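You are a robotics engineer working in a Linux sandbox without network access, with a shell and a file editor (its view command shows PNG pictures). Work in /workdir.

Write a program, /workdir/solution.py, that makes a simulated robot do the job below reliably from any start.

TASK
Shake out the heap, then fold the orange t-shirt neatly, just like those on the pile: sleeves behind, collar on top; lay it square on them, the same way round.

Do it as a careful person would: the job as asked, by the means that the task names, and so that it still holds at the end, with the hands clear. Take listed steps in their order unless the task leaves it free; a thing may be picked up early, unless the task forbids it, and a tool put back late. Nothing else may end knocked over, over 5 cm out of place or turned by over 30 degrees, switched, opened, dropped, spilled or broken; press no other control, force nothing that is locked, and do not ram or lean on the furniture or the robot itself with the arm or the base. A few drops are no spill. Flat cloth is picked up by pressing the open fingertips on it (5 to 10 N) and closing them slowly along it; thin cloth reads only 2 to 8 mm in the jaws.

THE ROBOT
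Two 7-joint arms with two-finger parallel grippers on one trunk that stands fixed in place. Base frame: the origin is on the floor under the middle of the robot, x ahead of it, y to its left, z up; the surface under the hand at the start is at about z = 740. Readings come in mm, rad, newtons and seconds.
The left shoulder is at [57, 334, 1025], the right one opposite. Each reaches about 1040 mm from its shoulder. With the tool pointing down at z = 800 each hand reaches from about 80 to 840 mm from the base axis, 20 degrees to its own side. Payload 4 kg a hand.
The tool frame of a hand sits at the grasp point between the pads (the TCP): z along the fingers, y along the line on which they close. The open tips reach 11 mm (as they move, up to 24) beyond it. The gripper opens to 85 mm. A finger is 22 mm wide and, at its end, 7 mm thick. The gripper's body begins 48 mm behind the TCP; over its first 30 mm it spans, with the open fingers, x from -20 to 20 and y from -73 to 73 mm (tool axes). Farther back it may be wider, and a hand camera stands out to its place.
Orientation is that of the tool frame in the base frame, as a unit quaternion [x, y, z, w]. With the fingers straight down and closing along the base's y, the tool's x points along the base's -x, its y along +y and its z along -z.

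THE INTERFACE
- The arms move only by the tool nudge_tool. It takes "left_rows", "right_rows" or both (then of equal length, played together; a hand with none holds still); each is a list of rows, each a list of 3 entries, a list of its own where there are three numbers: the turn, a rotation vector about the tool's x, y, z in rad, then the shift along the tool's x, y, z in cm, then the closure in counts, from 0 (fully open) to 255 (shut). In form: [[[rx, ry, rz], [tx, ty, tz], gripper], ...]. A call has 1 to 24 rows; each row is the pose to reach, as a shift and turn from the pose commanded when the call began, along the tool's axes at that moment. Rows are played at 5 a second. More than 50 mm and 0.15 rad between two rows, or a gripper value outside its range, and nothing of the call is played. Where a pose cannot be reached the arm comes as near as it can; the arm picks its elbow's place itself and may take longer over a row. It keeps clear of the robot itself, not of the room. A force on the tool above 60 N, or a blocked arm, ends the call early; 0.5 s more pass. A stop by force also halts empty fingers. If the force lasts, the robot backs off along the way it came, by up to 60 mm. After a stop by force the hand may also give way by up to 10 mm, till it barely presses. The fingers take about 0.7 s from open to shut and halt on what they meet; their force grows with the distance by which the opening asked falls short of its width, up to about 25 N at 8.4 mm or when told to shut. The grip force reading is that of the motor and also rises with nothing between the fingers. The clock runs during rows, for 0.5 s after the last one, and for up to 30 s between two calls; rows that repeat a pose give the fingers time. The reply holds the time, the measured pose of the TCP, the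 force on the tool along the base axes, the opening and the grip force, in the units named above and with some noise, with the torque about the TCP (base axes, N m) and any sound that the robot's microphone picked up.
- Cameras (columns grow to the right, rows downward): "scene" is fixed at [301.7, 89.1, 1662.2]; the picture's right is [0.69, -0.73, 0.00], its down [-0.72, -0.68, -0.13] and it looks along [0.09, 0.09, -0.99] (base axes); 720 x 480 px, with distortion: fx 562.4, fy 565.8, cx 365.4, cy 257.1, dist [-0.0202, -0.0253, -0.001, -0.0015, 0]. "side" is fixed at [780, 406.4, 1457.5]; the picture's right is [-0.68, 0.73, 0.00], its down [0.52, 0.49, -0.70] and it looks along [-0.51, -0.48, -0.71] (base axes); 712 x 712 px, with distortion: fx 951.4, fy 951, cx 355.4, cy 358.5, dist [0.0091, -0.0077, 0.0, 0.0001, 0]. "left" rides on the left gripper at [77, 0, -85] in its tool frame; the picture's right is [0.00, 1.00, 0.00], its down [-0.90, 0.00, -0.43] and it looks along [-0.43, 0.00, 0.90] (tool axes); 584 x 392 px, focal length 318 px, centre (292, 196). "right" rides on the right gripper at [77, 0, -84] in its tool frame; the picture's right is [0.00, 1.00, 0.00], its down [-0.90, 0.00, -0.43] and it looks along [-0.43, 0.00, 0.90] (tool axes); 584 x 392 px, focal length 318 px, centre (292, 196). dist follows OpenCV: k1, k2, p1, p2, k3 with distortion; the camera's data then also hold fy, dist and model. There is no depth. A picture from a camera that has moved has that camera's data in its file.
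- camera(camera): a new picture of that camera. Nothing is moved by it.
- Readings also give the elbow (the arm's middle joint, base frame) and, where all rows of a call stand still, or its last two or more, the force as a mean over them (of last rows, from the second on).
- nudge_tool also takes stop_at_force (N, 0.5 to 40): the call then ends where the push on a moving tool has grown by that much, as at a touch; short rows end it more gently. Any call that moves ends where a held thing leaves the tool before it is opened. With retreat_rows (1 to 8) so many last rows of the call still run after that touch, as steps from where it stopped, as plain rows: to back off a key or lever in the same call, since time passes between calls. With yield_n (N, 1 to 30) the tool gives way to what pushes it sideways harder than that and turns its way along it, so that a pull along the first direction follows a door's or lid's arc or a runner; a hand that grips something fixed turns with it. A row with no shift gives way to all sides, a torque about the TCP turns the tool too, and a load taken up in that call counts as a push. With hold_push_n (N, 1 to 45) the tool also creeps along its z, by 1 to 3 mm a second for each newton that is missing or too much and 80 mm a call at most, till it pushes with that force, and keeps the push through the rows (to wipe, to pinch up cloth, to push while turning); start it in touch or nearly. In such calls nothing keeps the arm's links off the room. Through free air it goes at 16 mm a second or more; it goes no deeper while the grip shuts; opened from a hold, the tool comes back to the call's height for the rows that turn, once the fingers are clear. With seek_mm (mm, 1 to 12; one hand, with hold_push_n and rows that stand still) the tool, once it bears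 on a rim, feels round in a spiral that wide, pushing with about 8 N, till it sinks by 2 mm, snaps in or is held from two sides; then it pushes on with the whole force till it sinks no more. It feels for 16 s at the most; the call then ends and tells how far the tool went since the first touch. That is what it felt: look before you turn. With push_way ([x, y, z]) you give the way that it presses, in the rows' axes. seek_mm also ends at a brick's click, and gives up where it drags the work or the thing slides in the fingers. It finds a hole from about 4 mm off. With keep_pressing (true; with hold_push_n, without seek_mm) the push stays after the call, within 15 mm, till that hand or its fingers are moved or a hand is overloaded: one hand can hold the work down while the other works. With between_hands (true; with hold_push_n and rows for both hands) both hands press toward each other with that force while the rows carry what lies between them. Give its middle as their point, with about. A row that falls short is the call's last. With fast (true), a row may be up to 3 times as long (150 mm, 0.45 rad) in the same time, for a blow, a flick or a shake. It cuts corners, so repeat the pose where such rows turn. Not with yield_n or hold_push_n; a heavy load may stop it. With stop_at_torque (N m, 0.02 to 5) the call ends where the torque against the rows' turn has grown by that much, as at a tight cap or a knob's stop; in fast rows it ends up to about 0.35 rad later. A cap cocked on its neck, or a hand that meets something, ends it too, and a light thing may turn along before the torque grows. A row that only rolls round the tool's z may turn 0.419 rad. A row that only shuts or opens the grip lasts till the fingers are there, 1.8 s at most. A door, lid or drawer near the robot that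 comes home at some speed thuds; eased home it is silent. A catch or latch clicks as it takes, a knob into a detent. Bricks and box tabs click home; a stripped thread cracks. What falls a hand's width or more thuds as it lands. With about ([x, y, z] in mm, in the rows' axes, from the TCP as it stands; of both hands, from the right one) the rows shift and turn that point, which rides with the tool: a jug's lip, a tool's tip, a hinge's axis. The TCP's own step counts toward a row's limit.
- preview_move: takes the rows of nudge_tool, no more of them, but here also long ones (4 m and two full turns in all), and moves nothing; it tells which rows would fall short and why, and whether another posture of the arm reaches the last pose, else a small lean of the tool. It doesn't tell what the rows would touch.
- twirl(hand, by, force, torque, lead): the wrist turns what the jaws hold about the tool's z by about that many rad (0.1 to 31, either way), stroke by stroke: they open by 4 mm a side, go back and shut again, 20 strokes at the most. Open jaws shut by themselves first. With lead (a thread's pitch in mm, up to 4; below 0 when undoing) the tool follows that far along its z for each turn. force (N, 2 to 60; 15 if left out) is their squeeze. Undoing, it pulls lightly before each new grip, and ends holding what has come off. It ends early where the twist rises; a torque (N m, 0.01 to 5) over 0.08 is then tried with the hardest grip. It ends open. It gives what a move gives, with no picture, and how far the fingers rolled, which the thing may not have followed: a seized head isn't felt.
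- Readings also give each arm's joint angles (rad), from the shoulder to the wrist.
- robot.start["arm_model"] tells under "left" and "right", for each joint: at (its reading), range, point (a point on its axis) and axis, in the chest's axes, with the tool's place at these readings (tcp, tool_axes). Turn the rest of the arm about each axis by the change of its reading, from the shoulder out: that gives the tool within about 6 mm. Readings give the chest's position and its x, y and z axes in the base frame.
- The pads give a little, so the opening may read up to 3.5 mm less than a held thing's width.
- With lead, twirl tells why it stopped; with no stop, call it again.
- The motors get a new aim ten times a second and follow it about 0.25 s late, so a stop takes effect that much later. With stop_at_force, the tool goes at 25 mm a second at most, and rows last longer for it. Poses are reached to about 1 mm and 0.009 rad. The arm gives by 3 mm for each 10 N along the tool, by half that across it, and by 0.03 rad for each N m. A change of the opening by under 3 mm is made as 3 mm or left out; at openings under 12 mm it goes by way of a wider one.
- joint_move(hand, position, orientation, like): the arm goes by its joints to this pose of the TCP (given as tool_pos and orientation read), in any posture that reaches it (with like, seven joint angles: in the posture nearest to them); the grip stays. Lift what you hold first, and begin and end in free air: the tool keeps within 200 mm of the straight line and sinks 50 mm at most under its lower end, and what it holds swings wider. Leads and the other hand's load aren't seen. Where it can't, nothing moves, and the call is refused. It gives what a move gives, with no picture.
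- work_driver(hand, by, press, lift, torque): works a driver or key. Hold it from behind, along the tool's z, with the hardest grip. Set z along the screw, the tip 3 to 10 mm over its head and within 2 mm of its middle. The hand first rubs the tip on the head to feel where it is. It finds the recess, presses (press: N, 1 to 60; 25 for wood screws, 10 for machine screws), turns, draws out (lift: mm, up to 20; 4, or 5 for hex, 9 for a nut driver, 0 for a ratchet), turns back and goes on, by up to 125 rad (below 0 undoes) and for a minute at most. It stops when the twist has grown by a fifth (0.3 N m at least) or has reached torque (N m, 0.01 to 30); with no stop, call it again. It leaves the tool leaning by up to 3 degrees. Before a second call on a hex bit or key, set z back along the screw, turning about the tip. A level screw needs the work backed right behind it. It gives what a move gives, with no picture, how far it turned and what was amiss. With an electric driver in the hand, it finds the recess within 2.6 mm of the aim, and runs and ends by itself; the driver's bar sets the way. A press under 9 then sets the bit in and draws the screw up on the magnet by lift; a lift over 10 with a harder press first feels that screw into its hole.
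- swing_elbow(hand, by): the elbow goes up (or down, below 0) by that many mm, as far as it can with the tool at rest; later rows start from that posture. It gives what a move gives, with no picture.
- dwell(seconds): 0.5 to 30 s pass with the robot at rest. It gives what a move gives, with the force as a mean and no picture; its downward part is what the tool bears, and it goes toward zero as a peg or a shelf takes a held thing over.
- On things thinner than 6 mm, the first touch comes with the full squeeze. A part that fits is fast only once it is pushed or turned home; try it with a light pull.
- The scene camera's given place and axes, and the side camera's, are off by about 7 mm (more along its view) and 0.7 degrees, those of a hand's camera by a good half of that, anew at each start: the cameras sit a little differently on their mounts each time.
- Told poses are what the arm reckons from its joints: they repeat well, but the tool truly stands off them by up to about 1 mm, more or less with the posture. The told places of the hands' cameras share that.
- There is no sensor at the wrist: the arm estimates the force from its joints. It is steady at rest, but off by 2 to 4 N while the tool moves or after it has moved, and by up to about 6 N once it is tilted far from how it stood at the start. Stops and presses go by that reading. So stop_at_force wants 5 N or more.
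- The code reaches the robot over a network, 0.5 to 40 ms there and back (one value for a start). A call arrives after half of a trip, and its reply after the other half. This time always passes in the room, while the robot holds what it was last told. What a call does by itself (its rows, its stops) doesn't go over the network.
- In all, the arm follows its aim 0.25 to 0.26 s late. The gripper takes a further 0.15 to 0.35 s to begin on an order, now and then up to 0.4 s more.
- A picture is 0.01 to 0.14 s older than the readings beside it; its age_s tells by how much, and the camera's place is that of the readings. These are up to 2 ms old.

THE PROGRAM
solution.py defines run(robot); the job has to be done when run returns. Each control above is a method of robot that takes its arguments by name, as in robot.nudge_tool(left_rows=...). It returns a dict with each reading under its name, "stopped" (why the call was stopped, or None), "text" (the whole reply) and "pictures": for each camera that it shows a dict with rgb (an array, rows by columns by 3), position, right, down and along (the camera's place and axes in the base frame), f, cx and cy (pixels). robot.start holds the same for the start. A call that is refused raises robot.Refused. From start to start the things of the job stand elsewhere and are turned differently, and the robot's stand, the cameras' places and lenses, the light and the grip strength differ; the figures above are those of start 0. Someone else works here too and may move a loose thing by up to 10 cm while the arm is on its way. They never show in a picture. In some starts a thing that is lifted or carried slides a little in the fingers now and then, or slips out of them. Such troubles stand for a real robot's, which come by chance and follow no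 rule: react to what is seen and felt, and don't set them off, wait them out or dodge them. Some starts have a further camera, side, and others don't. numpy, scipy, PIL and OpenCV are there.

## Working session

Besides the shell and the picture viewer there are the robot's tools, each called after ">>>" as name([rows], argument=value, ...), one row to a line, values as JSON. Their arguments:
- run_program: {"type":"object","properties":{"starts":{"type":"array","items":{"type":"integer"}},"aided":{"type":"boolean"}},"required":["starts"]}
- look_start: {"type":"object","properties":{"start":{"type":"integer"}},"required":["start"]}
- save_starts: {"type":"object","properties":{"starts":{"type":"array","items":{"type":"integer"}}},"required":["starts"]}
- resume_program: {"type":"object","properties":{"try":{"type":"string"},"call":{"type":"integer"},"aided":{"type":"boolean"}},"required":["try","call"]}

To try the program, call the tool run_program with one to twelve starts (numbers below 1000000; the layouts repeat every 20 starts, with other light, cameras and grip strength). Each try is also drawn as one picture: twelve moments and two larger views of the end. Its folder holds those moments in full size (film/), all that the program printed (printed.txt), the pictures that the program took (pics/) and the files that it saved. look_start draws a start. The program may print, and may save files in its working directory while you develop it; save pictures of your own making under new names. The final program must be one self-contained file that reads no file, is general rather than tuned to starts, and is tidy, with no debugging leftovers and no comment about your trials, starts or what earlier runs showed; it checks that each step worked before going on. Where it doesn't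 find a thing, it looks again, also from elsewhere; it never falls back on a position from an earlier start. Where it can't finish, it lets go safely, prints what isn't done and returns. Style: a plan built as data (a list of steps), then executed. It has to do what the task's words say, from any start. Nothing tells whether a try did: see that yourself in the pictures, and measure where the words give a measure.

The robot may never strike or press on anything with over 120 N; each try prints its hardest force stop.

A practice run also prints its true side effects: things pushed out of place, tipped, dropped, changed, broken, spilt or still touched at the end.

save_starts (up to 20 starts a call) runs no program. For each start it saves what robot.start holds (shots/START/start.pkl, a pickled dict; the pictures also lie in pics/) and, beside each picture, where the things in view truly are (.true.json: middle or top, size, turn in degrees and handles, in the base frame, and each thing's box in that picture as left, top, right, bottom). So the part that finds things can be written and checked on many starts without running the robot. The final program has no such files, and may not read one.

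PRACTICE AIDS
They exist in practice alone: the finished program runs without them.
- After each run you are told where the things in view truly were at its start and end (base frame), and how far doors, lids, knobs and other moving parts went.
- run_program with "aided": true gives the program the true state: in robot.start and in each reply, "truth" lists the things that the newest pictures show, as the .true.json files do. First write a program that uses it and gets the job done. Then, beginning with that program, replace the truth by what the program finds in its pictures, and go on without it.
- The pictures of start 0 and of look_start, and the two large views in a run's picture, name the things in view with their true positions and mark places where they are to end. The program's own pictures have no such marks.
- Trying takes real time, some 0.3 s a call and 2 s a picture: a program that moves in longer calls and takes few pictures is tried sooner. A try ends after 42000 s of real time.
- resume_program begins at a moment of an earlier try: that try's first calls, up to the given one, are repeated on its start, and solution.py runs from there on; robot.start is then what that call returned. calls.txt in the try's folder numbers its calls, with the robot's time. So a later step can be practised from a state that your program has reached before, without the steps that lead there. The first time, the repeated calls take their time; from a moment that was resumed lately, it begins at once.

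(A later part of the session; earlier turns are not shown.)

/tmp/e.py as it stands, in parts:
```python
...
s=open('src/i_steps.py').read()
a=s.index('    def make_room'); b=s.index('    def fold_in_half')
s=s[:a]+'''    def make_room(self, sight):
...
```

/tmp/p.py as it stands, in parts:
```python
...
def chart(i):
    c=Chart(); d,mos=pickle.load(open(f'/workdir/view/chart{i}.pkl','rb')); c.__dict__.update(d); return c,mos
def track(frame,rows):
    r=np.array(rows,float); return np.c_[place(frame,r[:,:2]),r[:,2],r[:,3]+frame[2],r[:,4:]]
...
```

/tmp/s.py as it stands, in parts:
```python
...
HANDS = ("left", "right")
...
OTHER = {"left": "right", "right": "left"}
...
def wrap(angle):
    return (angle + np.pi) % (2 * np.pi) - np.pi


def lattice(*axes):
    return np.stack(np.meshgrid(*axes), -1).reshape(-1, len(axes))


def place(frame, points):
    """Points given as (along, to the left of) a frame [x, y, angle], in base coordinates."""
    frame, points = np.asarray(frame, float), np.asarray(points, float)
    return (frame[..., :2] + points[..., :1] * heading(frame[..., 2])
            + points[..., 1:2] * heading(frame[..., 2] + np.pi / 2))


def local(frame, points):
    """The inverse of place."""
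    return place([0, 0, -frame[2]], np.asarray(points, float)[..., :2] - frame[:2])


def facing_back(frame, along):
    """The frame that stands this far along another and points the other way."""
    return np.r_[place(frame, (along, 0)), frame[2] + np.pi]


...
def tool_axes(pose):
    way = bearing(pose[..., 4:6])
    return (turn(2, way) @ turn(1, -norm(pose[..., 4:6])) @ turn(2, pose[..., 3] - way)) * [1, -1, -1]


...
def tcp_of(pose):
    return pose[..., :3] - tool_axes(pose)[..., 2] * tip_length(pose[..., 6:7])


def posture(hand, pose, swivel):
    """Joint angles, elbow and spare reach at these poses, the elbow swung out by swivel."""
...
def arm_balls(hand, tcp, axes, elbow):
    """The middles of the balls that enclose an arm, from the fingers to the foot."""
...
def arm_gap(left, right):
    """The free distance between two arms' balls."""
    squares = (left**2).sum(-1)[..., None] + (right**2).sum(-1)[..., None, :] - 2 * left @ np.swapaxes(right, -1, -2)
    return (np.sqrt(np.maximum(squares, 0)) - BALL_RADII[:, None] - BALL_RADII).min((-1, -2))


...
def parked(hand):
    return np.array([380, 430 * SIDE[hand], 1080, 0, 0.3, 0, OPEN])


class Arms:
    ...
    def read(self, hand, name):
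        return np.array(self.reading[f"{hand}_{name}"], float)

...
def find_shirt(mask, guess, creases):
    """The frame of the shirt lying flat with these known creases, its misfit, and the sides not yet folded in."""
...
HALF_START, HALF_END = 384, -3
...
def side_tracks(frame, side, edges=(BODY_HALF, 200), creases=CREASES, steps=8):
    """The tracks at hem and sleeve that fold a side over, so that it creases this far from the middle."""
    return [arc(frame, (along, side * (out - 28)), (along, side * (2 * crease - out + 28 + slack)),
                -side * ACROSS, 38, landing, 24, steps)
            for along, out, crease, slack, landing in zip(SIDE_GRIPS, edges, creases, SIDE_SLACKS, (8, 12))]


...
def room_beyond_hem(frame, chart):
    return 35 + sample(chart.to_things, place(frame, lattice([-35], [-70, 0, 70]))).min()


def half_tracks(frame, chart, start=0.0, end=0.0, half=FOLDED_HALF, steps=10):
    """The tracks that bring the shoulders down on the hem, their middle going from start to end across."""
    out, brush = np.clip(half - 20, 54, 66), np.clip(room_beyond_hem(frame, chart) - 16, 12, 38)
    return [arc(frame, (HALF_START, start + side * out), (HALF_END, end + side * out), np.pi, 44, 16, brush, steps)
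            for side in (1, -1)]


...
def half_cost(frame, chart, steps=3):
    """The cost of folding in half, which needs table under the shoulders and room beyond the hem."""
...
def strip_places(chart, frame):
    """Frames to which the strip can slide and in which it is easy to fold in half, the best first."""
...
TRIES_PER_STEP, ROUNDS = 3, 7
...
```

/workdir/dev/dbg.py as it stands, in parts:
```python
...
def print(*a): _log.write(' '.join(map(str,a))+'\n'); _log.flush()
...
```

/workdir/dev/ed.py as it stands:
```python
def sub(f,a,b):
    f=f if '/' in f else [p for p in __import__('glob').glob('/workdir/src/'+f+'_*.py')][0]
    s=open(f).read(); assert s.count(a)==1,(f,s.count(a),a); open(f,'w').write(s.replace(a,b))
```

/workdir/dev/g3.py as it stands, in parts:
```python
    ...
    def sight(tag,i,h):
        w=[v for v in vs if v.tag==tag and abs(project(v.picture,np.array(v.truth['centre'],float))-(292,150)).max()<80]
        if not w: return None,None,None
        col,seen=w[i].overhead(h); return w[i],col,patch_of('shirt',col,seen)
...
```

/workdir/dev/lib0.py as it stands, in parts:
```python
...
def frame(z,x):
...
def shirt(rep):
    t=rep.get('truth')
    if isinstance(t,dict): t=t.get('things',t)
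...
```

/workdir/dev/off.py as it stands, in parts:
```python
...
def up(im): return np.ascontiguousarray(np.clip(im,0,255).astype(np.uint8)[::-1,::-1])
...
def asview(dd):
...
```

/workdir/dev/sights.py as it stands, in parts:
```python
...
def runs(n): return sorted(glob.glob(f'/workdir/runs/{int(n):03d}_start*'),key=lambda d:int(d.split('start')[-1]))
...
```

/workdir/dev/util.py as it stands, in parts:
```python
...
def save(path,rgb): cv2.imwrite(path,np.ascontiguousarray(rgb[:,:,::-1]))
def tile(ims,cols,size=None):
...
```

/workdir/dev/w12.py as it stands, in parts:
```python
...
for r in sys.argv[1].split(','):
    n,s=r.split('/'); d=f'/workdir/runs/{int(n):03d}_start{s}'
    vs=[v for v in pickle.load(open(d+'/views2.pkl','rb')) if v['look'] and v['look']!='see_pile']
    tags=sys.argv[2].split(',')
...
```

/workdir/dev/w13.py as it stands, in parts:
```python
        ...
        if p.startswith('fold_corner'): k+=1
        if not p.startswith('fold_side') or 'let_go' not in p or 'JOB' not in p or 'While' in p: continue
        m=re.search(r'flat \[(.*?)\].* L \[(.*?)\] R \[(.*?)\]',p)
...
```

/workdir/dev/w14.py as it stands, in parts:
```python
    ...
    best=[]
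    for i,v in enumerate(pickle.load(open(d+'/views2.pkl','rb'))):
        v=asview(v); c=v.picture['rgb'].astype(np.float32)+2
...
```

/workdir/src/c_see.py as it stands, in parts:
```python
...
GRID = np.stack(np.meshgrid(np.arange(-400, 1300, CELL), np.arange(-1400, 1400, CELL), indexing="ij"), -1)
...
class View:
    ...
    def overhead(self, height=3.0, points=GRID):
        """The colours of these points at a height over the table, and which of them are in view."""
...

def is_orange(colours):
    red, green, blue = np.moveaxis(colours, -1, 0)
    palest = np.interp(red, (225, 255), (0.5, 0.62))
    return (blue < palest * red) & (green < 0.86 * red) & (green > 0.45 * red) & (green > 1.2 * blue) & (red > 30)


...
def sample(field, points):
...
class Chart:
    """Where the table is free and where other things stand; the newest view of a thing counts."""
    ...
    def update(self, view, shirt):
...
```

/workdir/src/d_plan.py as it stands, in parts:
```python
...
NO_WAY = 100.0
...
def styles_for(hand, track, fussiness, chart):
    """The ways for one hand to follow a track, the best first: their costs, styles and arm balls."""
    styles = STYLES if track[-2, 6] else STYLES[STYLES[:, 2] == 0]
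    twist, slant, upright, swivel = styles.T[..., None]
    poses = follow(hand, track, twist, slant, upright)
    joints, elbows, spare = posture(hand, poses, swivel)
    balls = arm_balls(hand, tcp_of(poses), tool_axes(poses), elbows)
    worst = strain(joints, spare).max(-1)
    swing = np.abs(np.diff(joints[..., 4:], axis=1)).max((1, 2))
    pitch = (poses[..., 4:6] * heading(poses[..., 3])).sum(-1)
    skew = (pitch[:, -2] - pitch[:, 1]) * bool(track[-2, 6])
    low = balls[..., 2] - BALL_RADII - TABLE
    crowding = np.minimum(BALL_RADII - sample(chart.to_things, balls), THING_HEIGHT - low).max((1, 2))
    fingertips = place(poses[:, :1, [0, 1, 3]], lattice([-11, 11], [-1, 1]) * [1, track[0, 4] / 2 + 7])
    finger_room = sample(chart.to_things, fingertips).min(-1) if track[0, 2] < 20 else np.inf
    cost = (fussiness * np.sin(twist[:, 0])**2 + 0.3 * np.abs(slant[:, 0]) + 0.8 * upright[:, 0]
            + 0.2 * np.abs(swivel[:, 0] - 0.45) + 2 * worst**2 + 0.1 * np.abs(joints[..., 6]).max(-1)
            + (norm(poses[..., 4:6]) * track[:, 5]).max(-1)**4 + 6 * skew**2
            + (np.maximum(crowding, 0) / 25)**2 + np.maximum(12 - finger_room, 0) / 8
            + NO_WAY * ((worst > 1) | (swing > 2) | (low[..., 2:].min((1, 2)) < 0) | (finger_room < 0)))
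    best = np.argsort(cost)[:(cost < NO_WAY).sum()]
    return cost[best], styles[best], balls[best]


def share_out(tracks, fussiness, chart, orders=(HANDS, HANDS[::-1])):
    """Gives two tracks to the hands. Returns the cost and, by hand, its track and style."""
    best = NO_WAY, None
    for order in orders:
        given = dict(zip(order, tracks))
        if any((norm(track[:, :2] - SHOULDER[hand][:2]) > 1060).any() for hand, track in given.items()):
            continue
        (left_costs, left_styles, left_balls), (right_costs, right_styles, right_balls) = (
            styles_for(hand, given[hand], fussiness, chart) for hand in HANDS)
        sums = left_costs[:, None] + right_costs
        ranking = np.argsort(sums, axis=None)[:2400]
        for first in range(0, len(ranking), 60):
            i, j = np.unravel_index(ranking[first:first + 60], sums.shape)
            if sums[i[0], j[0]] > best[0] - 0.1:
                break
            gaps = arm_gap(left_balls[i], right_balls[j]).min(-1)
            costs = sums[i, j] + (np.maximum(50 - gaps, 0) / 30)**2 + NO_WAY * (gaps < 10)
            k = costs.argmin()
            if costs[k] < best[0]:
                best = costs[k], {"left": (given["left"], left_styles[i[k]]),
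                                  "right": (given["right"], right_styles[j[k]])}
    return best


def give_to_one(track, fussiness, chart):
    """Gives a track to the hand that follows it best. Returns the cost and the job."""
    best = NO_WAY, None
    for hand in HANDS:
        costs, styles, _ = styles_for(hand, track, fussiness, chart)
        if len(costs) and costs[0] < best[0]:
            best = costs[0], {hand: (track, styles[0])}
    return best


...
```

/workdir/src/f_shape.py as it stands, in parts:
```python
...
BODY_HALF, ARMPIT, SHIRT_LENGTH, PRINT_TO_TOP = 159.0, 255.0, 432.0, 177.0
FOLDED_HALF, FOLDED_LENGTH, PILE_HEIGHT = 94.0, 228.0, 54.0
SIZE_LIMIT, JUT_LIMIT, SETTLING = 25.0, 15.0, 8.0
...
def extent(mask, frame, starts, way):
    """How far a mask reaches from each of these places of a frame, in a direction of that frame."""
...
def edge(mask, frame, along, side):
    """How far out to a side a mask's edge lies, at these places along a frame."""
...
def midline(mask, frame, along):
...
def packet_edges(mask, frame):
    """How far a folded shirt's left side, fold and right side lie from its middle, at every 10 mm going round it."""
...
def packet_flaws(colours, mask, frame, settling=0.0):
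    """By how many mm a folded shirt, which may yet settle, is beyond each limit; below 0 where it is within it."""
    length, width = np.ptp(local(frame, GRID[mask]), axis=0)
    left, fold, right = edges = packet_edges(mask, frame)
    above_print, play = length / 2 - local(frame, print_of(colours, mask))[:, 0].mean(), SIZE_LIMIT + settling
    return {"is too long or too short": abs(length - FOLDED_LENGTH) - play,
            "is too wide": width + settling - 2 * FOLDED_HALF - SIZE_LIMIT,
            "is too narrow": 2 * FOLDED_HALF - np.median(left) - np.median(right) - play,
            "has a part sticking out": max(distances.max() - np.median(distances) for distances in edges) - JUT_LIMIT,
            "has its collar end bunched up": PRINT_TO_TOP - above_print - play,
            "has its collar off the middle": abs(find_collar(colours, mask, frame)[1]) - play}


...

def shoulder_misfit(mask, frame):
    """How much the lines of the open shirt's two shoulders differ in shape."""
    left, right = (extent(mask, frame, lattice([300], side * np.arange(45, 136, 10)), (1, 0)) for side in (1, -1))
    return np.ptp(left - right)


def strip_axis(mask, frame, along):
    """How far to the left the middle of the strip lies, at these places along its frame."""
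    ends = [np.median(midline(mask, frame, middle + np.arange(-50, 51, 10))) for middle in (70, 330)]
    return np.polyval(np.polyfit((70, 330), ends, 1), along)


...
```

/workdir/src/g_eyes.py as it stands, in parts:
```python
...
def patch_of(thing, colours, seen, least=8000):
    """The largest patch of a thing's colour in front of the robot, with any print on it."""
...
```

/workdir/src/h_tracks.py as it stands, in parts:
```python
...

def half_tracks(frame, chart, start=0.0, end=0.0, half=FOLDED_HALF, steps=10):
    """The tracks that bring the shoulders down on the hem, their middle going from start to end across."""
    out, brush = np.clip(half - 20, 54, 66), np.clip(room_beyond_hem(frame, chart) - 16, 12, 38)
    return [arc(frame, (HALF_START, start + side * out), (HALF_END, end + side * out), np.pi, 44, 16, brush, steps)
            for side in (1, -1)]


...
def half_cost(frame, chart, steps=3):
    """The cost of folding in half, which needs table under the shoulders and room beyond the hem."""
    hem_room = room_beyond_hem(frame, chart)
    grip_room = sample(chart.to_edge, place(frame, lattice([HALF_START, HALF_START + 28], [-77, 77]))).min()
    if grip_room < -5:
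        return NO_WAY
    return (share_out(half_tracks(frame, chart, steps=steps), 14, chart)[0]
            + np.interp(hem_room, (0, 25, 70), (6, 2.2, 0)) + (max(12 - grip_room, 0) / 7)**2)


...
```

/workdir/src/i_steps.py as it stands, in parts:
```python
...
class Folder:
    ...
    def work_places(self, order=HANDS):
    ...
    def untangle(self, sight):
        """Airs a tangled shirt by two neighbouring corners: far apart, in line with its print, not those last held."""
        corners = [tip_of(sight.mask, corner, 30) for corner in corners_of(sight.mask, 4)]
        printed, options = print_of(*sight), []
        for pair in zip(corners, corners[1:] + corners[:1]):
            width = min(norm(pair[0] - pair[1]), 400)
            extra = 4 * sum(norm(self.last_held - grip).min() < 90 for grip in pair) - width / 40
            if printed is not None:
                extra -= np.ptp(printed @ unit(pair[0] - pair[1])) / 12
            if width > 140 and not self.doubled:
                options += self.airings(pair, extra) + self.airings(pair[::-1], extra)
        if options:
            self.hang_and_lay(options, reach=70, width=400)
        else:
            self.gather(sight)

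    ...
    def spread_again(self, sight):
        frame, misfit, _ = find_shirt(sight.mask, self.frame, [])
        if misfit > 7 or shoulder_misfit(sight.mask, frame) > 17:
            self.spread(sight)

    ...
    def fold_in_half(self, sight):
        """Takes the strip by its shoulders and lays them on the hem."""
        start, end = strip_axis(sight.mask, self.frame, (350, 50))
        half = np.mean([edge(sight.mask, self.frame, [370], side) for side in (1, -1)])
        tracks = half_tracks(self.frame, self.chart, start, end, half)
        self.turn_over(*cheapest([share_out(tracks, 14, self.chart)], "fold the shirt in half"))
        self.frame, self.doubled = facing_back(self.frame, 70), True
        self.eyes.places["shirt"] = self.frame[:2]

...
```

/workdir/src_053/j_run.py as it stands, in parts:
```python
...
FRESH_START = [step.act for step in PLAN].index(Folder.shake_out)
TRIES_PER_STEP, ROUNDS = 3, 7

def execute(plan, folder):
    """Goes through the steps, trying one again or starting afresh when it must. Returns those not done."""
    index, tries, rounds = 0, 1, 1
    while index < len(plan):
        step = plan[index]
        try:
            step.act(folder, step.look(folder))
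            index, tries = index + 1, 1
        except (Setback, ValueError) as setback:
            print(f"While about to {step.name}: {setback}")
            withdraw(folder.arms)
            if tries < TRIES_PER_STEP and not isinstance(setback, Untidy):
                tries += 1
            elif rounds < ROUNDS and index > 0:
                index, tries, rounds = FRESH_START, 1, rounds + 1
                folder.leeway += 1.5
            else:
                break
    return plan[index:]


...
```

View /workdir/view/a.png

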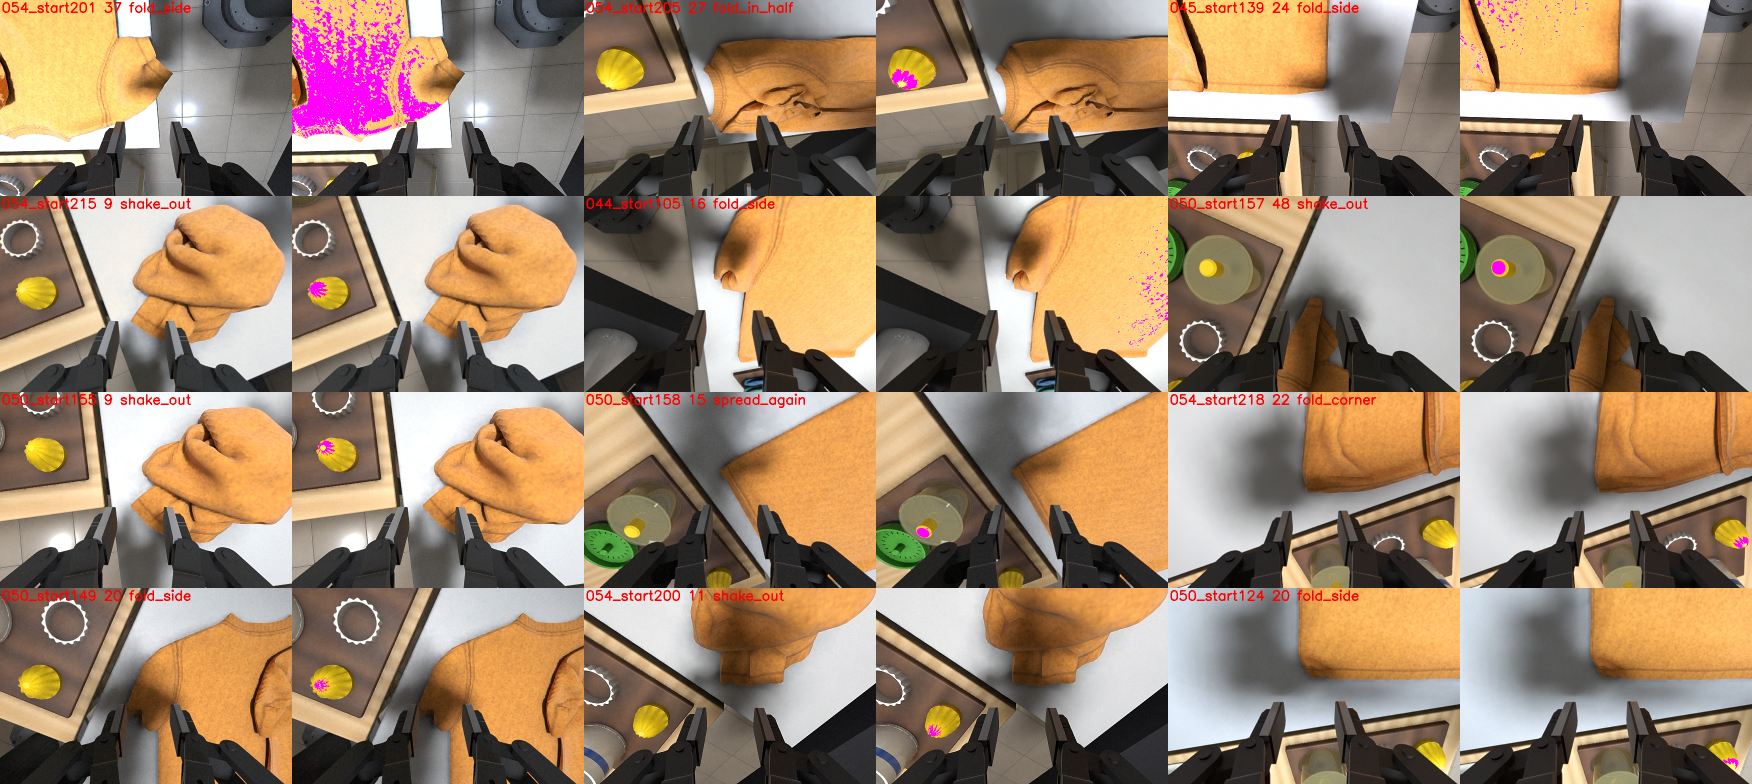

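```bash
cd /workdir && python - <<'E'
exec(open('dev/ed.py').read())
sub('c','''    palest = np.interp(red, (225, 255), (0.5, 0.62))
    return (blue < palest * red) & (green < 0.86 * red) & (green > 0.45 * red) & (green > 1.2 * blue) & (red > 30)''','''    palest, yellowest = np.interp(red, (225, 255), (0.5, 0.62)), np.interp(red, (245, 255), (0.86, 0.99))
    return (blue < palest * red) & (green < yellowest * red) & (green > 0.45 * red) & (green > 1.2 * blue) & (red > 30)''')
sub('c','''def is_orange(colours):
''','''def is_orange(colours):
    """Where its red is overexposed, orange shows paler and more yellow."""
''')
sub('d','''    skew = (pitch[:, -2] - pitch[:, 1]) * bool(track[-2, 6])
''','''    wringing = (6 * (pitch[:, -2] - pitch[:, 1])**2 + 30 * np.sin(twist[:, 0])**4) * bool(track[-2, 6])
''')
sub('d','+ 6 * skew**2','+ wringing')
sub('d','''def share_out(''','''def nearness_cost(balls, other_balls):
    gaps = arm_gap(balls, other_balls).min(-1)
    return (np.maximum(50 - gaps, 0) / 30)**2 + NO_WAY * (gaps < 10)


def share_out(''')
sub('d','''            gaps = arm_gap(left_balls[i], right_balls[j]).min(-1)
            costs = sums[i, j] + (np.maximum(50 - gaps, 0) / 30)**2 + NO_WAY * (gaps < 10)
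''','''            costs = sums[i, j] + nearness_cost(left_balls[i], right_balls[j])
''')
sub('d','''    """Gives a track to the hand that follows it best. Returns the cost and the job."""
    best = NO_WAY, None
    for hand in HANDS:
        costs, styles, _ = styles_for(hand, track, fussiness, chart)
        if len(costs) and costs[0] < best[0]:
            best = costs[0], {hand: (track, styles[0])}
''','''    """Gives a track to the hand that follows it best while the other one is parked. Returns the cost and the job."""
    best = NO_WAY, None
    for hand, other in OTHER.items():
        costs, styles, balls = (part[:40] for part in styles_for(hand, track, fussiness, chart))
        rest = parked(other)
        costs += nearness_cost(balls, arm_balls(other, tcp_of(rest), tool_axes(rest), posture(other, rest, 0.4)[1]))
        if len(costs) and costs.min() < best[0]:
            best = costs.min(), {hand: (track, styles[costs.argmin()])}
''')
sub('i','            if printed is not None:\n','            if printed is not None and width > 230:\n')
sub('f','''def shoulder_misfit(mask, frame):
    """How much the lines of the open shirt's two shoulders differ in shape."""
    left, right = (extent(mask, frame, lattice([300], side * np.arange(45, 136, 10)), (1, 0)) for side in (1, -1))
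    return np.ptp(left - right)
''','''def is_tucked_under(mask, frame):
    """Whether the open shirt's two shoulders differ in shape, or a sleeve shows too little of itself."""
    left, right = (extent(mask, frame, lattice([300], side * np.arange(45, 136, 10)), (1, 0)) for side in (1, -1))
    return np.ptp(left - right) > 17 or any(edge(mask, frame, [330], side)[0] < BODY_HALF + 22 for side in (1, -1))
''')
sub('i','shoulder_misfit(sight.mask, frame) > 17','is_tucked_under(sight.mask, frame)')
sub('f','''    left, fold, right = edges = packet_edges(mask, frame)''','''    left, _, right = edges = packet_edges(mask, frame)''')
sub('j','TRIES_PER_STEP, ROUNDS = 3, 7','TRIES_PER_STEP, ROUNDS = 3, 10')
sub('j','folder.leeway += 1.5','folder.leeway += 0.7')
E
sed -n '/== make_room/,/== line_up/p' runs/054_start218/log.txt | grep -E "flat|JOB|cost|pinch|carry" | sed -E 's/F\[[^]]*\] //g; s/ +/ /g' | head -8; for s in 205 212; do sed -n '/== fold_in_half/,/== line_up/p' runs/054_start$s/log.txt | grep -E "flat|JOB|cost|pinch|carry" | sed -E 's/F\[[^]]*\] //g; s/ +/ /g' | head -8; done
cat > dev/w15.py <<'E'
exec(open('/workdir/dev/sights.py').read().split("if __name__")[0])
for n in sys.argv[1].split(','):
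  for d in runs(n):
    c=Chart(); c.room,c.to_things,pile,c.to_edge=pickle.load(open(d+'/state.pkl','rb'))
    t=time.time(); P=work_places(c,HANDS,pile); cost,f=P[0]; out=''
    for side in (1,-1):
        for tr in side_tracks(f,side):
            k,job=give_to_one(tr,4,c); h=list(job)[0]; s=job[h][1]; out+=f' | {h[0]} {k:.1f} t{wrap(2*s[0])/2:.2f} s{s[1]:.1f}'
    print(d[-3:],f'{time.time()-t:.0f}s {cost:.1f}',f,out,f'half {half_cost(f,c):.1f}')
E
python dev/w15.py 54
```

```text
flat [397.93 620.11 -0.83] 1.6689864 [] L [82. 84. 89. 90. 87. 85. 84. 82.] R [83. 81. 87. 90. 90. 92. 97. 98.]
cost 2.8 slide the shirt [247.93 485.31 -0.63]
JOB l [459. 554.] [ 0.79 -0.3 0. 0.45] lean 0.30>0.30 r [627. 369.] [1.83 0. 0. 0.45] lean 0.61>0.29
[ 57] carry t 251.0 l p[322 433 746] w76.7 r p[523 286 746] w77.0
flat [245.5 475.57 -0.62] 2.260498 [] L [92. 93. 94. 92. 86. 84. 83. 79.] R [74. 80. 86. 90. 92. 91. 96. 97.]
flat [245.59 475.21 -0.61] 2.19478 [] L [92. 93. 94. 92. 88. 84. 82. 79.] R [74. 80. 86. 90. 92. 92. 97. 99.]
cost 1.9 fold the shirt in half
JOB l [611. 288.] [ 0. -0.3 0. 0.45] lean 0.31>0.46 r [535. 181.] [ 0. -0.3 0. 0.45] lean 0.09>0.31
flat [ 152.88 -608.12 0.55] 2.2031329 [] L [85. 88. 92. 93. 94. 93. 90. 88.] R [88. 86. 87. 91. 92. 90. 92. 92.]
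cost 2.2 fold the shirt in half
JOB l [ 466. -342.] [-3.14 -0.3 0. 0.45] lean 0.33>0.83 r [ 535. -455.] [-3.14 -0.3 0. 0.45] lean 0.31>0.46
[ 67] pinch t 266.4 l p[ 448 -354 747] w4.5 r p[ 516 -466 746] w4.0
[127] carry t 271.7 l p[ 115 -551 763] w4.0 r p[ 183 -663 760] w3.5
flat [317.83 360.31 -0.32] 2.4115603 [] L [ 87. 92. 95. 98. 99. 100. 98. 97.] R [68. 86. 90. 89. 88. 84. 84. 86.]
cost 3.0 fold the shirt in half
JOB l [726. 301.] [ 0. -0.3 1. 0.45] lean 0.30>0.30 r [684. 176.] [-0.26 0.5 0. 0.45] lean 0.49>0.53
[ 67] pinch t 292.4 l p[706 308 746] w5.9 r p[665 183 747] w3.8
[118] carry t 296.9 l p[336 426 757] w3.8 r p[294 300 762] w3.5
200 39s 6.6 [ 800.  -200.     2.3]  | r 0.5 t0.00 s0.0 | l 0.0 t0.00 s0.0 | l 1.8 t0.26 s0.5 | l 0.2 t0.00 s0.3 half 1.7
201 11s 12.0 [560.   -26.     0.14]  | l 0.3 t0.00 s0.0 | l 0.5 t0.00 s-0.3 | r 0.7 t-0.26 s0.3 | r 0.6 t0.00 s-0.3 half 52.2
202 12s 10.9 [560.   134.    -0.07]  | l 0.3 t0.00 s0.0 | l 0.5 t0.00 s-0.3 | l 0.1 t0.00 s0.0 | r 0.6 t0.00 s-0.3 half 52.2
203 18s 10.4 [534.    80.    -0.28]  | l 0.1 t0.00 s0.0 | l 0.4 t0.00 s0.0 | l 0.1 t0.00 s0.0 | r 0.5 t0.00 s-0.3 half 39.4
205 5s 12.7 [ 200.   -680.      0.63]  | r 2.1 t0.26 s0.5 | r 0.6 t0.00 s-0.3 | r 1.0 t0.00 s-0.3 | r 0.4 t0.00 s-0.3 half 5.6
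207 13s 9.5 [ 480.   -600.      0.84]  | r 0.3 t0.00 s-0.3 | r 0.2 t0.00 s0.0 | r 0.1 t0.00 s0.0 | r 1.3 t-0.26 s0.5 half 6.5
208 36s 7.8 [ 734.   -214.      2.23]  | l 1.8 t-0.26 s0.0 | l 0.1 t0.00 s0.0 | l 1.2 t0.26 s0.5 | l 1.0 t0.00 s0.0 half 1.7
212 36s 4.9 [334.   360.    -0.28]  | l 0.3 t0.00 s-0.3 | l 0.1 t0.00 s0.0 | l 0.2 t0.00 s-0.3 | l 0.1 t0.00 s0.0 half 2.8
215 5s 10.7 [ 374.   -680.      0.42]  | r 0.2 t0.00 s-0.3 | r 0.2 t0.00 s0.0 | r 0.1 t0.00 s0.0 | r 1.0 t-0.26 s0.5 half 102.9
217 7s 10.5 [ 400.  -640.     0.7]  | r 0.8 t0.00 s-0.3 | r 0.1 t0.00 s0.0 | r 0.2 t0.00 s-0.3 | r 0.7 t-0.26 s0.5 half 7.0
218 9s 7.8 [414.   600.    -0.84]  | l 0.2 t0.00 s-0.3 | l 0.5 t0.00 s0.5 | l 1.3 t0.26 s-0.3 | l 0.1 t0.00 s0.0 half 4.9
219 29s 10.6 [520.    54.    -0.28]  | l 0.1 t0.00 s0.0 | l 0.4 t0.00 s0.0 | l 0.1 t0.00 s0.0 | r 0.5 t0.00 s-0.3 half 37.1
```

```bash
cd /workdir && python - <<'E'
exec(open('dev/ed.py').read())
s=open('src/f_shape.py').read(); i=s.index('def strip_axis')
open('src/f_shape.py','w').write(s[:i]+'''def strip_axis(mask, frame):
    """The frame that runs along the middle of the strip, which is the shirt with both sides folded in."""
    ends = [np.median(midline(mask, frame, middle + np.arange(-50, 51, 10))) for middle in (90, 330)]
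    slope, left = np.polyfit((90, 330), ends, 1)
    return np.r_[place(frame, (0, left)), frame[2] + np.arctan(slope)]


def strip_flaws(mask, frame):
    """By how many mm the strip is beyond each limit; below 0 where it is within it."""
    along, axis = np.arange(10, 391, 10), strip_axis(mask, frame)
    halves = np.array([edge(mask, axis, along, side) for side in (1, -1)])
    shoulders = np.median(halves[:, along > 220])
    return {"is too wide or too narrow": abs(2 * shoulders + SETTLING / 2 - 2 * FOLDED_HALF) - SIZE_LIMIT,
            "has a part sticking out": halves.max() - shoulders - JUT_LIMIT - 2,
            "has its collar off the middle": abs(local(axis, place(frame, (390, 0)))[1]) - SIZE_LIMIT + 2}
''')
sub('h','''def half_tracks(frame, chart, start=0.0, end=0.0, half=FOLDED_HALF, steps=10):
    """The tracks that bring the shoulders down on the hem, their middle going from start to end across."""''','''def half_tracks(frame, chart, half=FOLDED_HALF, steps=10):
    """The tracks that bring the strip's shoulders, which reach half to either side, down on its hem."""''')
sub('h','''(HALF_START, start + side * out), (HALF_END, end + side * out)''','''(HALF_START, side * out), (HALF_END, side * out)''')
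sub('h','''    """The cost of folding in half, which needs table under the shoulders and room beyond the hem."""
    hem_room = room_beyond_hem(frame, chart)
''','''    """The cost of folding in half, which needs table under the shoulders, and wants table and room at the hem."""
    hem_room = room_beyond_hem(frame, chart)
    overhang = max(-sample(chart.to_edge, place(frame, lattice([0], [-85, 85]))).min(), 0)
''')
sub('h','''    return (share_out(half_tracks(frame, chart, steps=steps), 14, chart)[0]
''','''    return (share_out(half_tracks(frame, chart, steps=steps), 14, chart)[0] + (overhang / 40)**2
''')
sub('i','''        start, end = strip_axis(sight.mask, self.frame, (350, 50))
        half = np.mean([edge(sight.mask, self.frame, [370], side) for side in (1, -1)])
        tracks = half_tracks(self.frame, self.chart, start, end, half)
''','''        axis = strip_axis(sight.mask, self.frame)
        tracks = half_tracks(axis, self.chart, np.mean([edge(sight.mask, axis, [370], side) for side in (1, -1)]))
''')
sub('i','facing_back(self.frame, 70), True','facing_back(axis, 70), True')
E
cat >> dev/w15.py <<'E'
    S=strip_places(c,f)
    if S:
        k,g=S[0]; cost,job=share_out(half_tracks(g,c),14,c)
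        print('     slide',f'{k:.1f}',(g-f).round(2),f'half {half_cost(g,c):.1f} over',sample(c.to_edge,place(g,lattice([0],[-85,85]))).round(),'stay over',sample(c.to_edge,place(f,lattice([0],[-85,85]))).round(),*[s[:2] for t,s in job.values()])
E
python dev/w15.py 54 | sed -E 's/ +/ /g'
```

```text
200 41s 6.6 [ 800. -200. 2.3] | r 0.5 t0.00 s0.0 | l 0.0 t0.00 s0.0 | l 1.8 t0.26 s0.5 | l 0.2 t0.00 s0.3 half 1.7
 slide 1.1 [-59.8 -15.2 0. ] half 0.9 over [250. 382.] stay over [188. 324.] [-3.14 -0.3 ] [-3.14 0.3 ]
201 12s 12.0 [560. -26. 0.14] | l 0.3 t0.00 s0.0 | l 0.5 t0.00 s-0.3 | r 0.7 t-0.26 s0.3 | r 0.6 t0.00 s-0.3 half 52.2Traceback (most recent call last):
  File "/workdir/dev/w15.py", line 13, in <module>
    print('     slide',f'{k:.1f}',(g-f).round(2),f'half {half_cost(g,c):.1f} over',sample(c.to_edge,place(g,lattice([0],[-85,85]))).round(),'stay over',sample(c.to_edge,place(f,lattice([0],[-85,85]))).round(),*[s[:2] for t,s in job.values()])
                                                                                                                                                                                                                                    ^^^^^^^^^^
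AttributeError: 'NoneType' object has no attribute 'values'
```

```bash
cd /workdir && cat > dev/w16.py <<'E'
exec(open('/workdir/dev/sights.py').read().split("if __name__")[0])
ims=[]
for d in runs(sys.argv[1]):
    room,to_things,pile,to_edge=pickle.load(open(d+'/state.pkl','rb'))
    vs=[asview(v) for v in pickle.load(open(d+'/views2.pkl','rb')) if v['tag'] in('survey','fold_side')]
    im=np.zeros(GRID.shape[:2]+(3,),np.float32)
    for v in [v for v in vs if v.tag=='survey']+[v for v in vs if v.tag=='fold_side' and v.look][:1]:
        c,s=v.overhead(0); im[s]=c[s]
    im[np.abs(to_edge)<5]=(0,255,0); im[np.abs(to_things)<5]=(255,0,0)
    im=up(im[150:800]); ys=np.where(to_edge.max(0)[::-1]>0)[0]; y=int(np.clip(ys.mean()-380,0,1400-760))
    im=cv2.resize(im[:,y:y+760],None,fx=0.58,fy=0.58,interpolation=cv2.INTER_AREA); cv2.putText(im,d[-3:],(3,18),0,0.6,(255,255,0),2); ims.append(im)
save('/workdir/view/a.png',tile(ims,4))
E
python dev/w16.py 54; grep -h "cost.*lift\|cost.*slide the shirt\|cost.*half" runs/054_start200/log.txt runs/054_start202/log.txt runs/054_start203/log.txt runs/054_start219/log.txt
```

```text
cost 8.1 lift the shirt [375.75  38.94  -0.07]
cost 8.9 lift the shirt [374.   0.   0.]
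cost 4.5 slide the shirt [295.85 138.74  -0.44]
cost 4.0 fold the shirt in half
cost 10.4 lift the shirt [590. 120.   0.]
cost 11.3 lift the shirt [546. 120.   0.]
cost 4.7 slide the shirt [434.59 325.81  -1.1 ]
cost 3.0 fold the shirt in half
cost 8.8 lift the shirt [374.    54.    -0.07]
cost 10.4 lift the shirt [374.    54.    -0.07]
cost 4.2 slide the shirt [329.93 211.05  -0.23]
cost 3.5 fold the shirt in half
cost 8.4 lift the shirt [520.    54.    -0.28]
cost 11.0 lift the shirt [520.    54.    -0.28]
cost 3.6 slide the shirt [485.78 257.15  -1.43]
cost 2.9 fold the shirt in half
```

View /workdir/view/a.png

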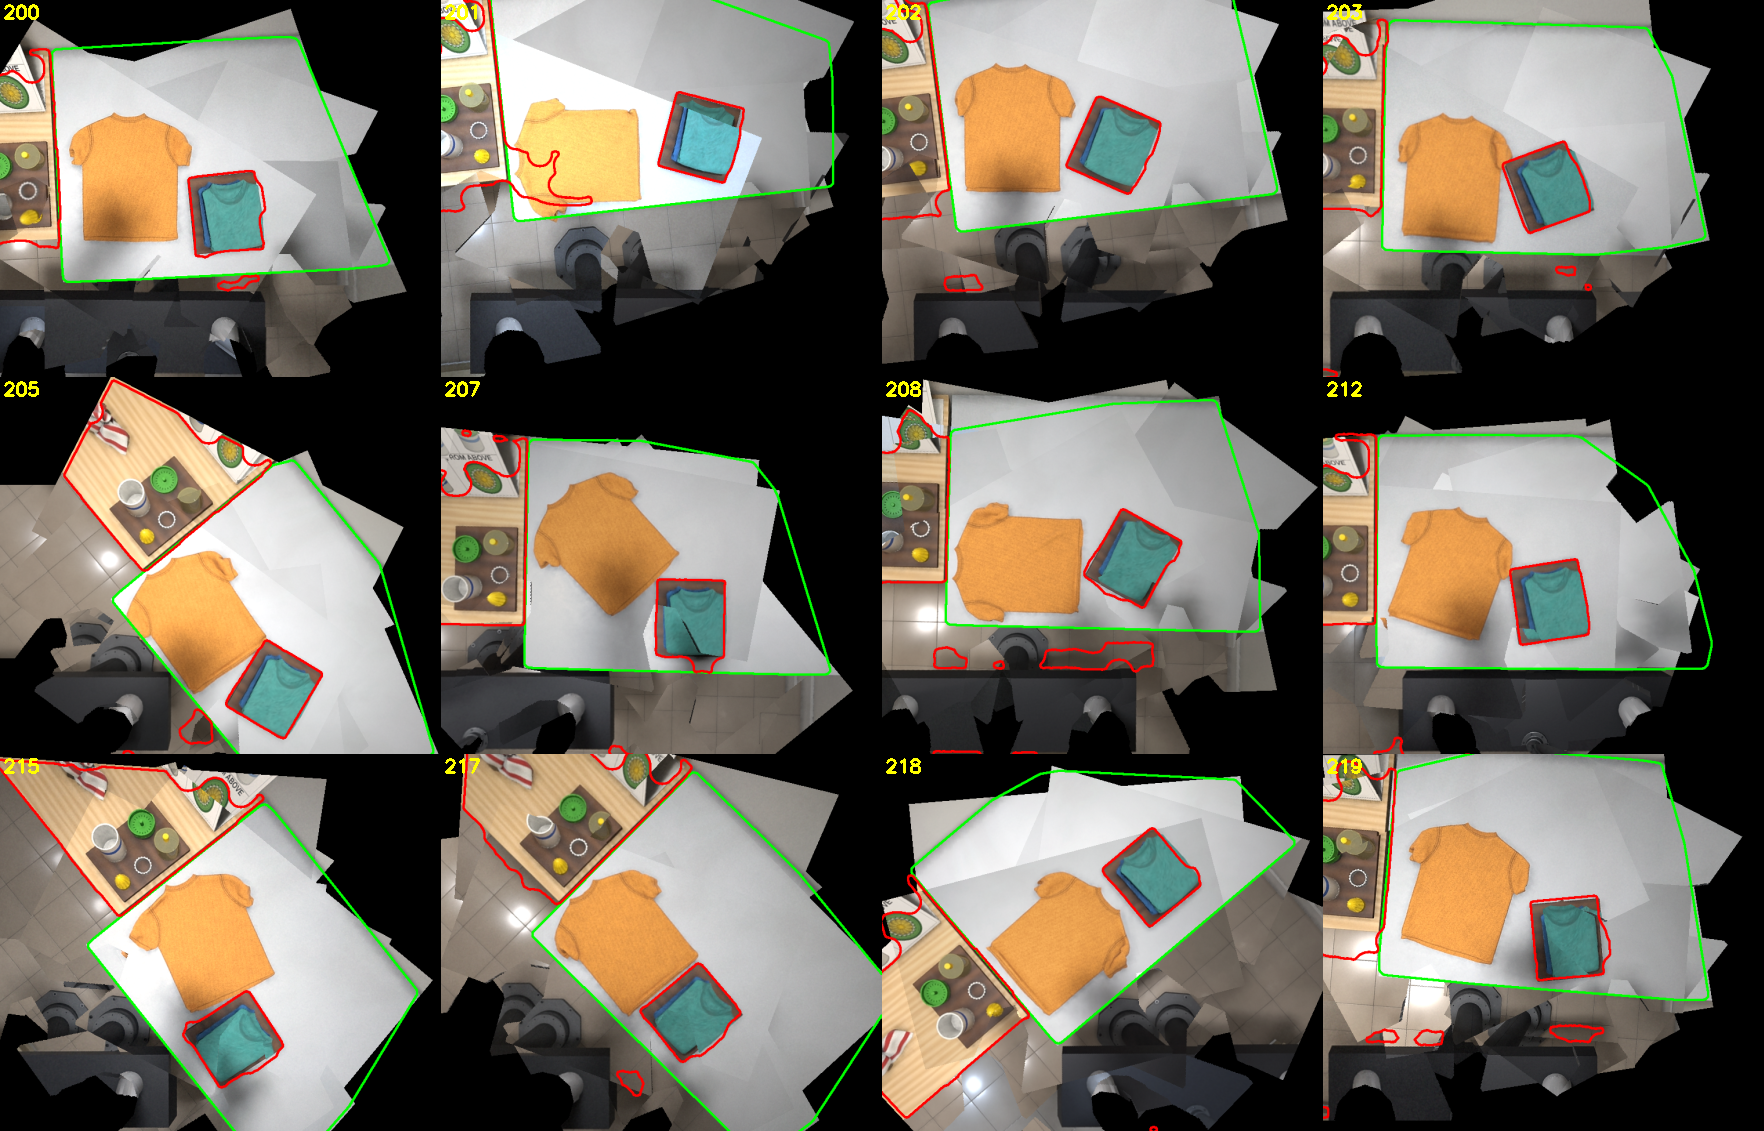

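```bash
cd /workdir && cat > dev/w17.py <<'E'
exec(open('/workdir/dev/sights.py').read().split("if __name__")[0])
n,s=sys.argv[1].split('/'); d=f'/workdir/runs/{int(n):03d}_start{s}'
_,tt,pile,te=pickle.load(open(d+'/state.pkl','rb'))
free=(te>30)&(np.abs(local(pile,GRID))>175).any(-1)
c=Chart(); shirt=np.zeros(GRID.shape[:2],bool); ims=[]; last=0
for i,v in enumerate(pickle.load(open(d+'/views2.pkl','rb'))):
    if not (v['look'] or v['tag']=='survey') or v['camera'] not in HANDS: continue
    v=asview(v); col,seen=v.overhead(3)
    if v.look and v.look!='see_pile' or not shirt.any():
        m=patch_of('shirt',col,seen); shirt=shirt if m is None else m
    c.update(v,shirt); a=((c.to_things<0)&free).sum()*4
    print(i,v.tag,a,end='; ')
    if a>last+1500:
        col[~seen]=0; im=col.copy(); im[c.coloured&free]=(255,0,255); im[c.dark&free]=(0,0,255); y=int((v.frame[1]+1400)/2) if v.look else 700
        ims+=[up(x[330:730,y-220:y+220]) for x in (col,im)]
    last=a
if ims: save('/workdir/view/a.png',tile(ims[:8],4))
E
python dev/w17.py 54/201
```

```text
0 survey 0; 1 survey 0; 2 survey 0; 3 survey 0; 4 survey 0; 5 survey 0; 6 survey 0; 7 survey 0; 8 survey 0; 9 survey 0; 13 spread 0; 16 spread_again 0; 17 fold_side 0; 24 spread 0; 29 spread_again 0; 30 fold_side 0; 32 fold_corner 0; 34 fold_side 0; 36 fold_side 0; 39 fold_corner 0; 40 make_room 0; 41 fold_in_half 0; 44 line_up 564; 45 line_up 0; 46 line_up 212; 47 lay_on_pile 0; 48 lay_on_pile 296; 50 pat 0; 51 stand_back 0; 54 shake_out 0; 60 shake_out 0; 64 spread 0; 
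```

```bash
cd /workdir && sed -i 's/for t,s in job.values()/for t,s in (job or {}).values()/' dev/w15.py && (python dev/w15.py 54 | sed -E 's/ +/ /g' | grep -v "^20[01]" > /tmp/a.txt & python dev/w15.py 50 | sed -E 's/ +/ /g' > /tmp/b.txt; wait; grep slide /tmp/a.txt; cat /tmp/b.txt)
```

```text
Still running in the background as job /tmp/bash_jobs.1000/0d3bb196b7d0 (pid 11494).
```

```bash
cat /tmp/bash_jobs.1000/0d3bb196b7d0/stdout
```

```text
 slide 1.1 [-59.8 -15.2 0. ] half 0.9 over [250. 382.] stay over [188. 324.] [-3.14 -0.3 ] [-3.14 0.3 ]
 slide 14.2 [ 300. -109.8 1.55] half 12.5 over [323. 292.] stay over [92. 86.]
 slide 7.6 [ -65.2 -240.2 1.45] half 5.3 over [128. -35.] stay over [125. 116.] [-3.14 0. ] [-2.88 0.5 ]
 slide 4.7 [-200. 125. 0.05] half 3.8 over [-20. -10.] stay over [180. 114.] [-2.88 0.5 ] [0. 0.5]
 slide 3.8 [-50. 65.2 -0.1] half 3.1 over [175. 10.] stay over [258. 90.] [-3.14 -0.3 ] [-3.14 -0.3 ]
 slide 4.8 [-140.2 100. -0.35] half 1.6 over [196. 112.] stay over [362. 230.] [-3.14 -0.3 ] [-3.14 0. ]
 slide 1.2 [ 0. -34.8 0.1] half 1.0 over [279. 340.] stay over [270. 336.] [-3.14 -0.3 ] [-3.14 0.3 ]
 slide 1.4 [-40.2 90.2 -0.3] half 1.0 over [54. 32.] stay over [116. 112.] [ 0. -0.3] [ 0. -0.3]
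 slide 10.2 [-75. 115.2 0.15] half 7.1 over [235. 69.] stay over [370. 206.] [-3.14 -0.3 ] [-3.14 0. ]
 slide 6.4 [-50. 59.8 0. ] half 5.3 over [198. 31.] stay over [274. 106.] [-3.14 -0.3 ] [-3.14 0. ]
 slide 3.2 [-159.8 -115.2 0.25] half 2.1 over [-28. 10.] stay over [50. 48.] [ 0. -0.3] [ 0. -0.3]
 slide 4.0 [ -9.8 165.2 -1.35] half 2.8 over [-8. 64.] stay over [ 90. 121.] [-3.14 0. ] [ 0. -0.3]
124 61s 2.9 [666. -40. 2.3] | l 0.3 t0.00 s0.3 | l 0.2 t0.00 s-0.3 | l 0.2 t0.00 s0.3 | l 0.2 t0.00 s-0.3 half 1.3
 slide 0.8 [9.8 0. 0.15] half 0.7 over [344. 356.] stay over [344. 336.] [-3.14 -0.3 ] [-3.14 0.3 ]
143 20s 9.8 [374. 40. 0.] | r 0.1 t0.00 s0.0 | l 0.8 t0.00 s0.3 | l 0.1 t0.00 s0.0 | r 0.6 t0.00 s-0.3 half 6.1
 slide 4.5 [-40.2 165.2 -0.25] half 3.9 over [-14. -6.] stay over [52. 50.] [-2.88 0.5 ] [0. 0.5]
146 6s 11.3 [ 466. -640. 0.84] | r 0.3 t0.00 s-0.3 | r 0.2 t0.00 s0.0 | r 0.3 t0.00 s0.0 | r 1.4 t-0.26 s0.5 half 9.2
 slide 5.3 [-90.2 100. -0.15] half 4.5 over [161. -7.] stay over [294. 126.] [-3.14 -0.3 ] [-3.14 0. ]
147 12s 9.6 [ 494. -586. 0.77] | r 0.2 t0.00 s-0.3 | r 0.3 t0.00 s0.5 | r 0.1 t0.00 s0.0 | r 1.4 t-0.26 s0.5 half 6.4
 slide 3.2 [-159.8 90.2 -0.3] half 1.9 over [188. 108.] stay over [372. 248.] [-3.14 -0.3 ] [-3.14 0. ]
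149 8s 9.0 [ 414. -574. 0.49] | r 0.2 t0.00 s-0.3 | r 0.3 t0.00 s0.3 | r 0.5 t0.00 s-0.3 | r 0.7 t0.00 s0.5 half 4.4
 slide 1.6 [-34.8 -9.8 0.15] half 1.5 over [89. -8.] stay over [114. 41.] [-3.14 -0.3 ] [-3.14 0. ]
150 26s 7.5 [ 520. -320. 1.47] | l 0.4 t0.00 s-0.3 | r 0.1 t0.00 s0.0 | r 0.2 t0.00 s-0.3 | r 0.7 t-0.26 s0.5 half 5.4
 slide 2.6 [259.8 90.2 1.05] half 1.1 over [264. 368.] stay over [302. 132.] [-3.14 0. ] [ 0. -0.3]
151 67s 2.6 [ 666. -186. 2.23] | l 0.3 t0.00 s0.5 | l 0.1 t0.00 s0.0 | l 0.4 t0.00 s0.5 | l 0.1 t0.00 s-0.3 half 1.2
 slide 1.0 [-9.8 -9.8 0.1] half 0.9 over [256. 406.] stay over [242. 396.] [-3.14 -0.3 ] [-3.14 0.3 ]
153 48s 3.9 [654. 66. -2.16] | r 0.3 t0.00 s0.5 | r 0.1 t0.00 s0.0 | r 0.2 t0.00 s0.3 | r 0.1 t0.00 s-0.3 half 2.2
 slide 1.2 [ 40.2 -25. -0.4] half 0.8 over [ 64. 206.] stay over [ 62. 158.] [0. 0.3] [ 0. -0.3]
154 4s 11.9 [ 360. -494. 0.] | r 0.2 t0.00 s-0.3 | r 0.8 t0.00 s0.3 | r 0.2 t0.00 s-0.3 | r 0.2 t0.00 s0.3 half 101.2
 slide 3.6 [ 15.2 -109.8 0.55] half 3.0 over [118. 12.] stay over [48. 30.] [-3.14 -0.3 ] [-3.14 0. ]
155 5s 10.5 [ 360. -666. 0.35] | r 0.2 t0.00 s-0.3 | r 0.2 t0.00 s0.0 | r 0.2 t0.00 s-0.3 | r 0.7 t-0.26 s0.5 half 102.6
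 slide 9.7 [ 9.8 -9.8 0.3] half 8.8 over [370. 200.] stay over [352. 190.] [-3.14 -0.3 ] [-3.14 0.3 ]
157 6s 10.6 [ 400. -640. 0.7] | r 0.8 t0.00 s-0.3 | r 0.1 t0.00 s0.0 | r 0.2 t0.00 s-0.3 | r 0.7 t-0.26 s0.5 half 7.2
 slide 6.4 [-50. 59.8 0. ] half 5.3 over [198. 31.] stay over [274. 106.] [-3.14 -0.3 ] [-3.14 0. ]
158 9s 8.0 [414. 614. -0.84] | l 0.2 t0.00 s-0.3 | l 0.6 t0.00 s0.5 | l 1.3 t0.26 s-0.3 | l 0.1 t0.00 s0.0 half 5.1
 slide 1.8 [-115.2 -100. 0.1] half 1.2 over [22. 31.] stay over [41. 38.] [ 0. -0.3] [ 0. -0.3]
```

```bash
cd /workdir && sed -i 's|(overhang / 40)\*\*2|(overhang / 50)**2|' src/h_tracks.py && cat src/[a-y]_*.py > /tmp/s.py; python dev/unused.py; awk 'length>120{print FILENAME": "FNR": "length}' src/*.py; cat > dev/w18.py <<'E'
exec(open('/workdir/dev/sights.py').read().split("if __name__")[0])
for d in runs(54):
    v=asview([v for v in pickle.load(open(d+'/views2.pkl','rb')) if v['tag']=='fold_in_half' and v['look']][0])
    m=patch_of('shirt',*v.overhead(5)); a=strip_axis(m,v.frame)
    print(d[-3:],local(v.frame,a),round(a[2]-v.frame[2],3),np.round(list(strip_flaws(m,v.frame).values())),np.mean([edge(m,a,[370],s) for s in (1,-1)]),end=' ')
    v=asview([v for v in pickle.load(open(d+'/views2.pkl','rb')) if v['tag']=='spread_again' and v['look']][0])
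    m=patch_of('shirt',*v.overhead(3)); print(is_tucked_under(m,find_shirt(m,v.frame,[])[0]))
E
python dev/w18.py; printf 'ROUNDS=5\n' > dev/five.py; sh dev/mk.sh five
```

```text
once: ['run']
undefined: set()
make_room {'sight'}
line_up {'sight'}
pat {'sight'}
stand_back {'sight'}
200 [0.   7.94] -0.027 [-25. -15. -20.] 92.5 False
201 [0. 5.] -0.017 [-19. -13. -22.] 90.5 False
202 [-0.   -7.56] 0.04 [-21. -14. -15.] 94.5 False
203 [-0.   -5.62] -0.004 [-23. -14. -16.] 92.5 True
205 [-0.    3.12] -0.012 [-23. -14. -21.] 90.0 False
207 [-0.   -4.88] 0.021 [-21. -15. -20.] 90.5 False
208 [-0.    6.12] -0.012 [-18. -12. -22.] 90.0 False
212 [0.   0.62] 0.021 [-25. -15. -14.] 92.0 True
215 [ 0.   -6.75] 0.025 [-24. -12. -20.] 90.0 False
217 [-0. -3.] 0.017 [-21. -13. -20.] 87.5 False
218 [0.   8.31] -0.048 [-19. -14. -13.] 88.5 False
219 [0.   5.56] 0.01 [-13. -12. -13.] 86.5 False
```

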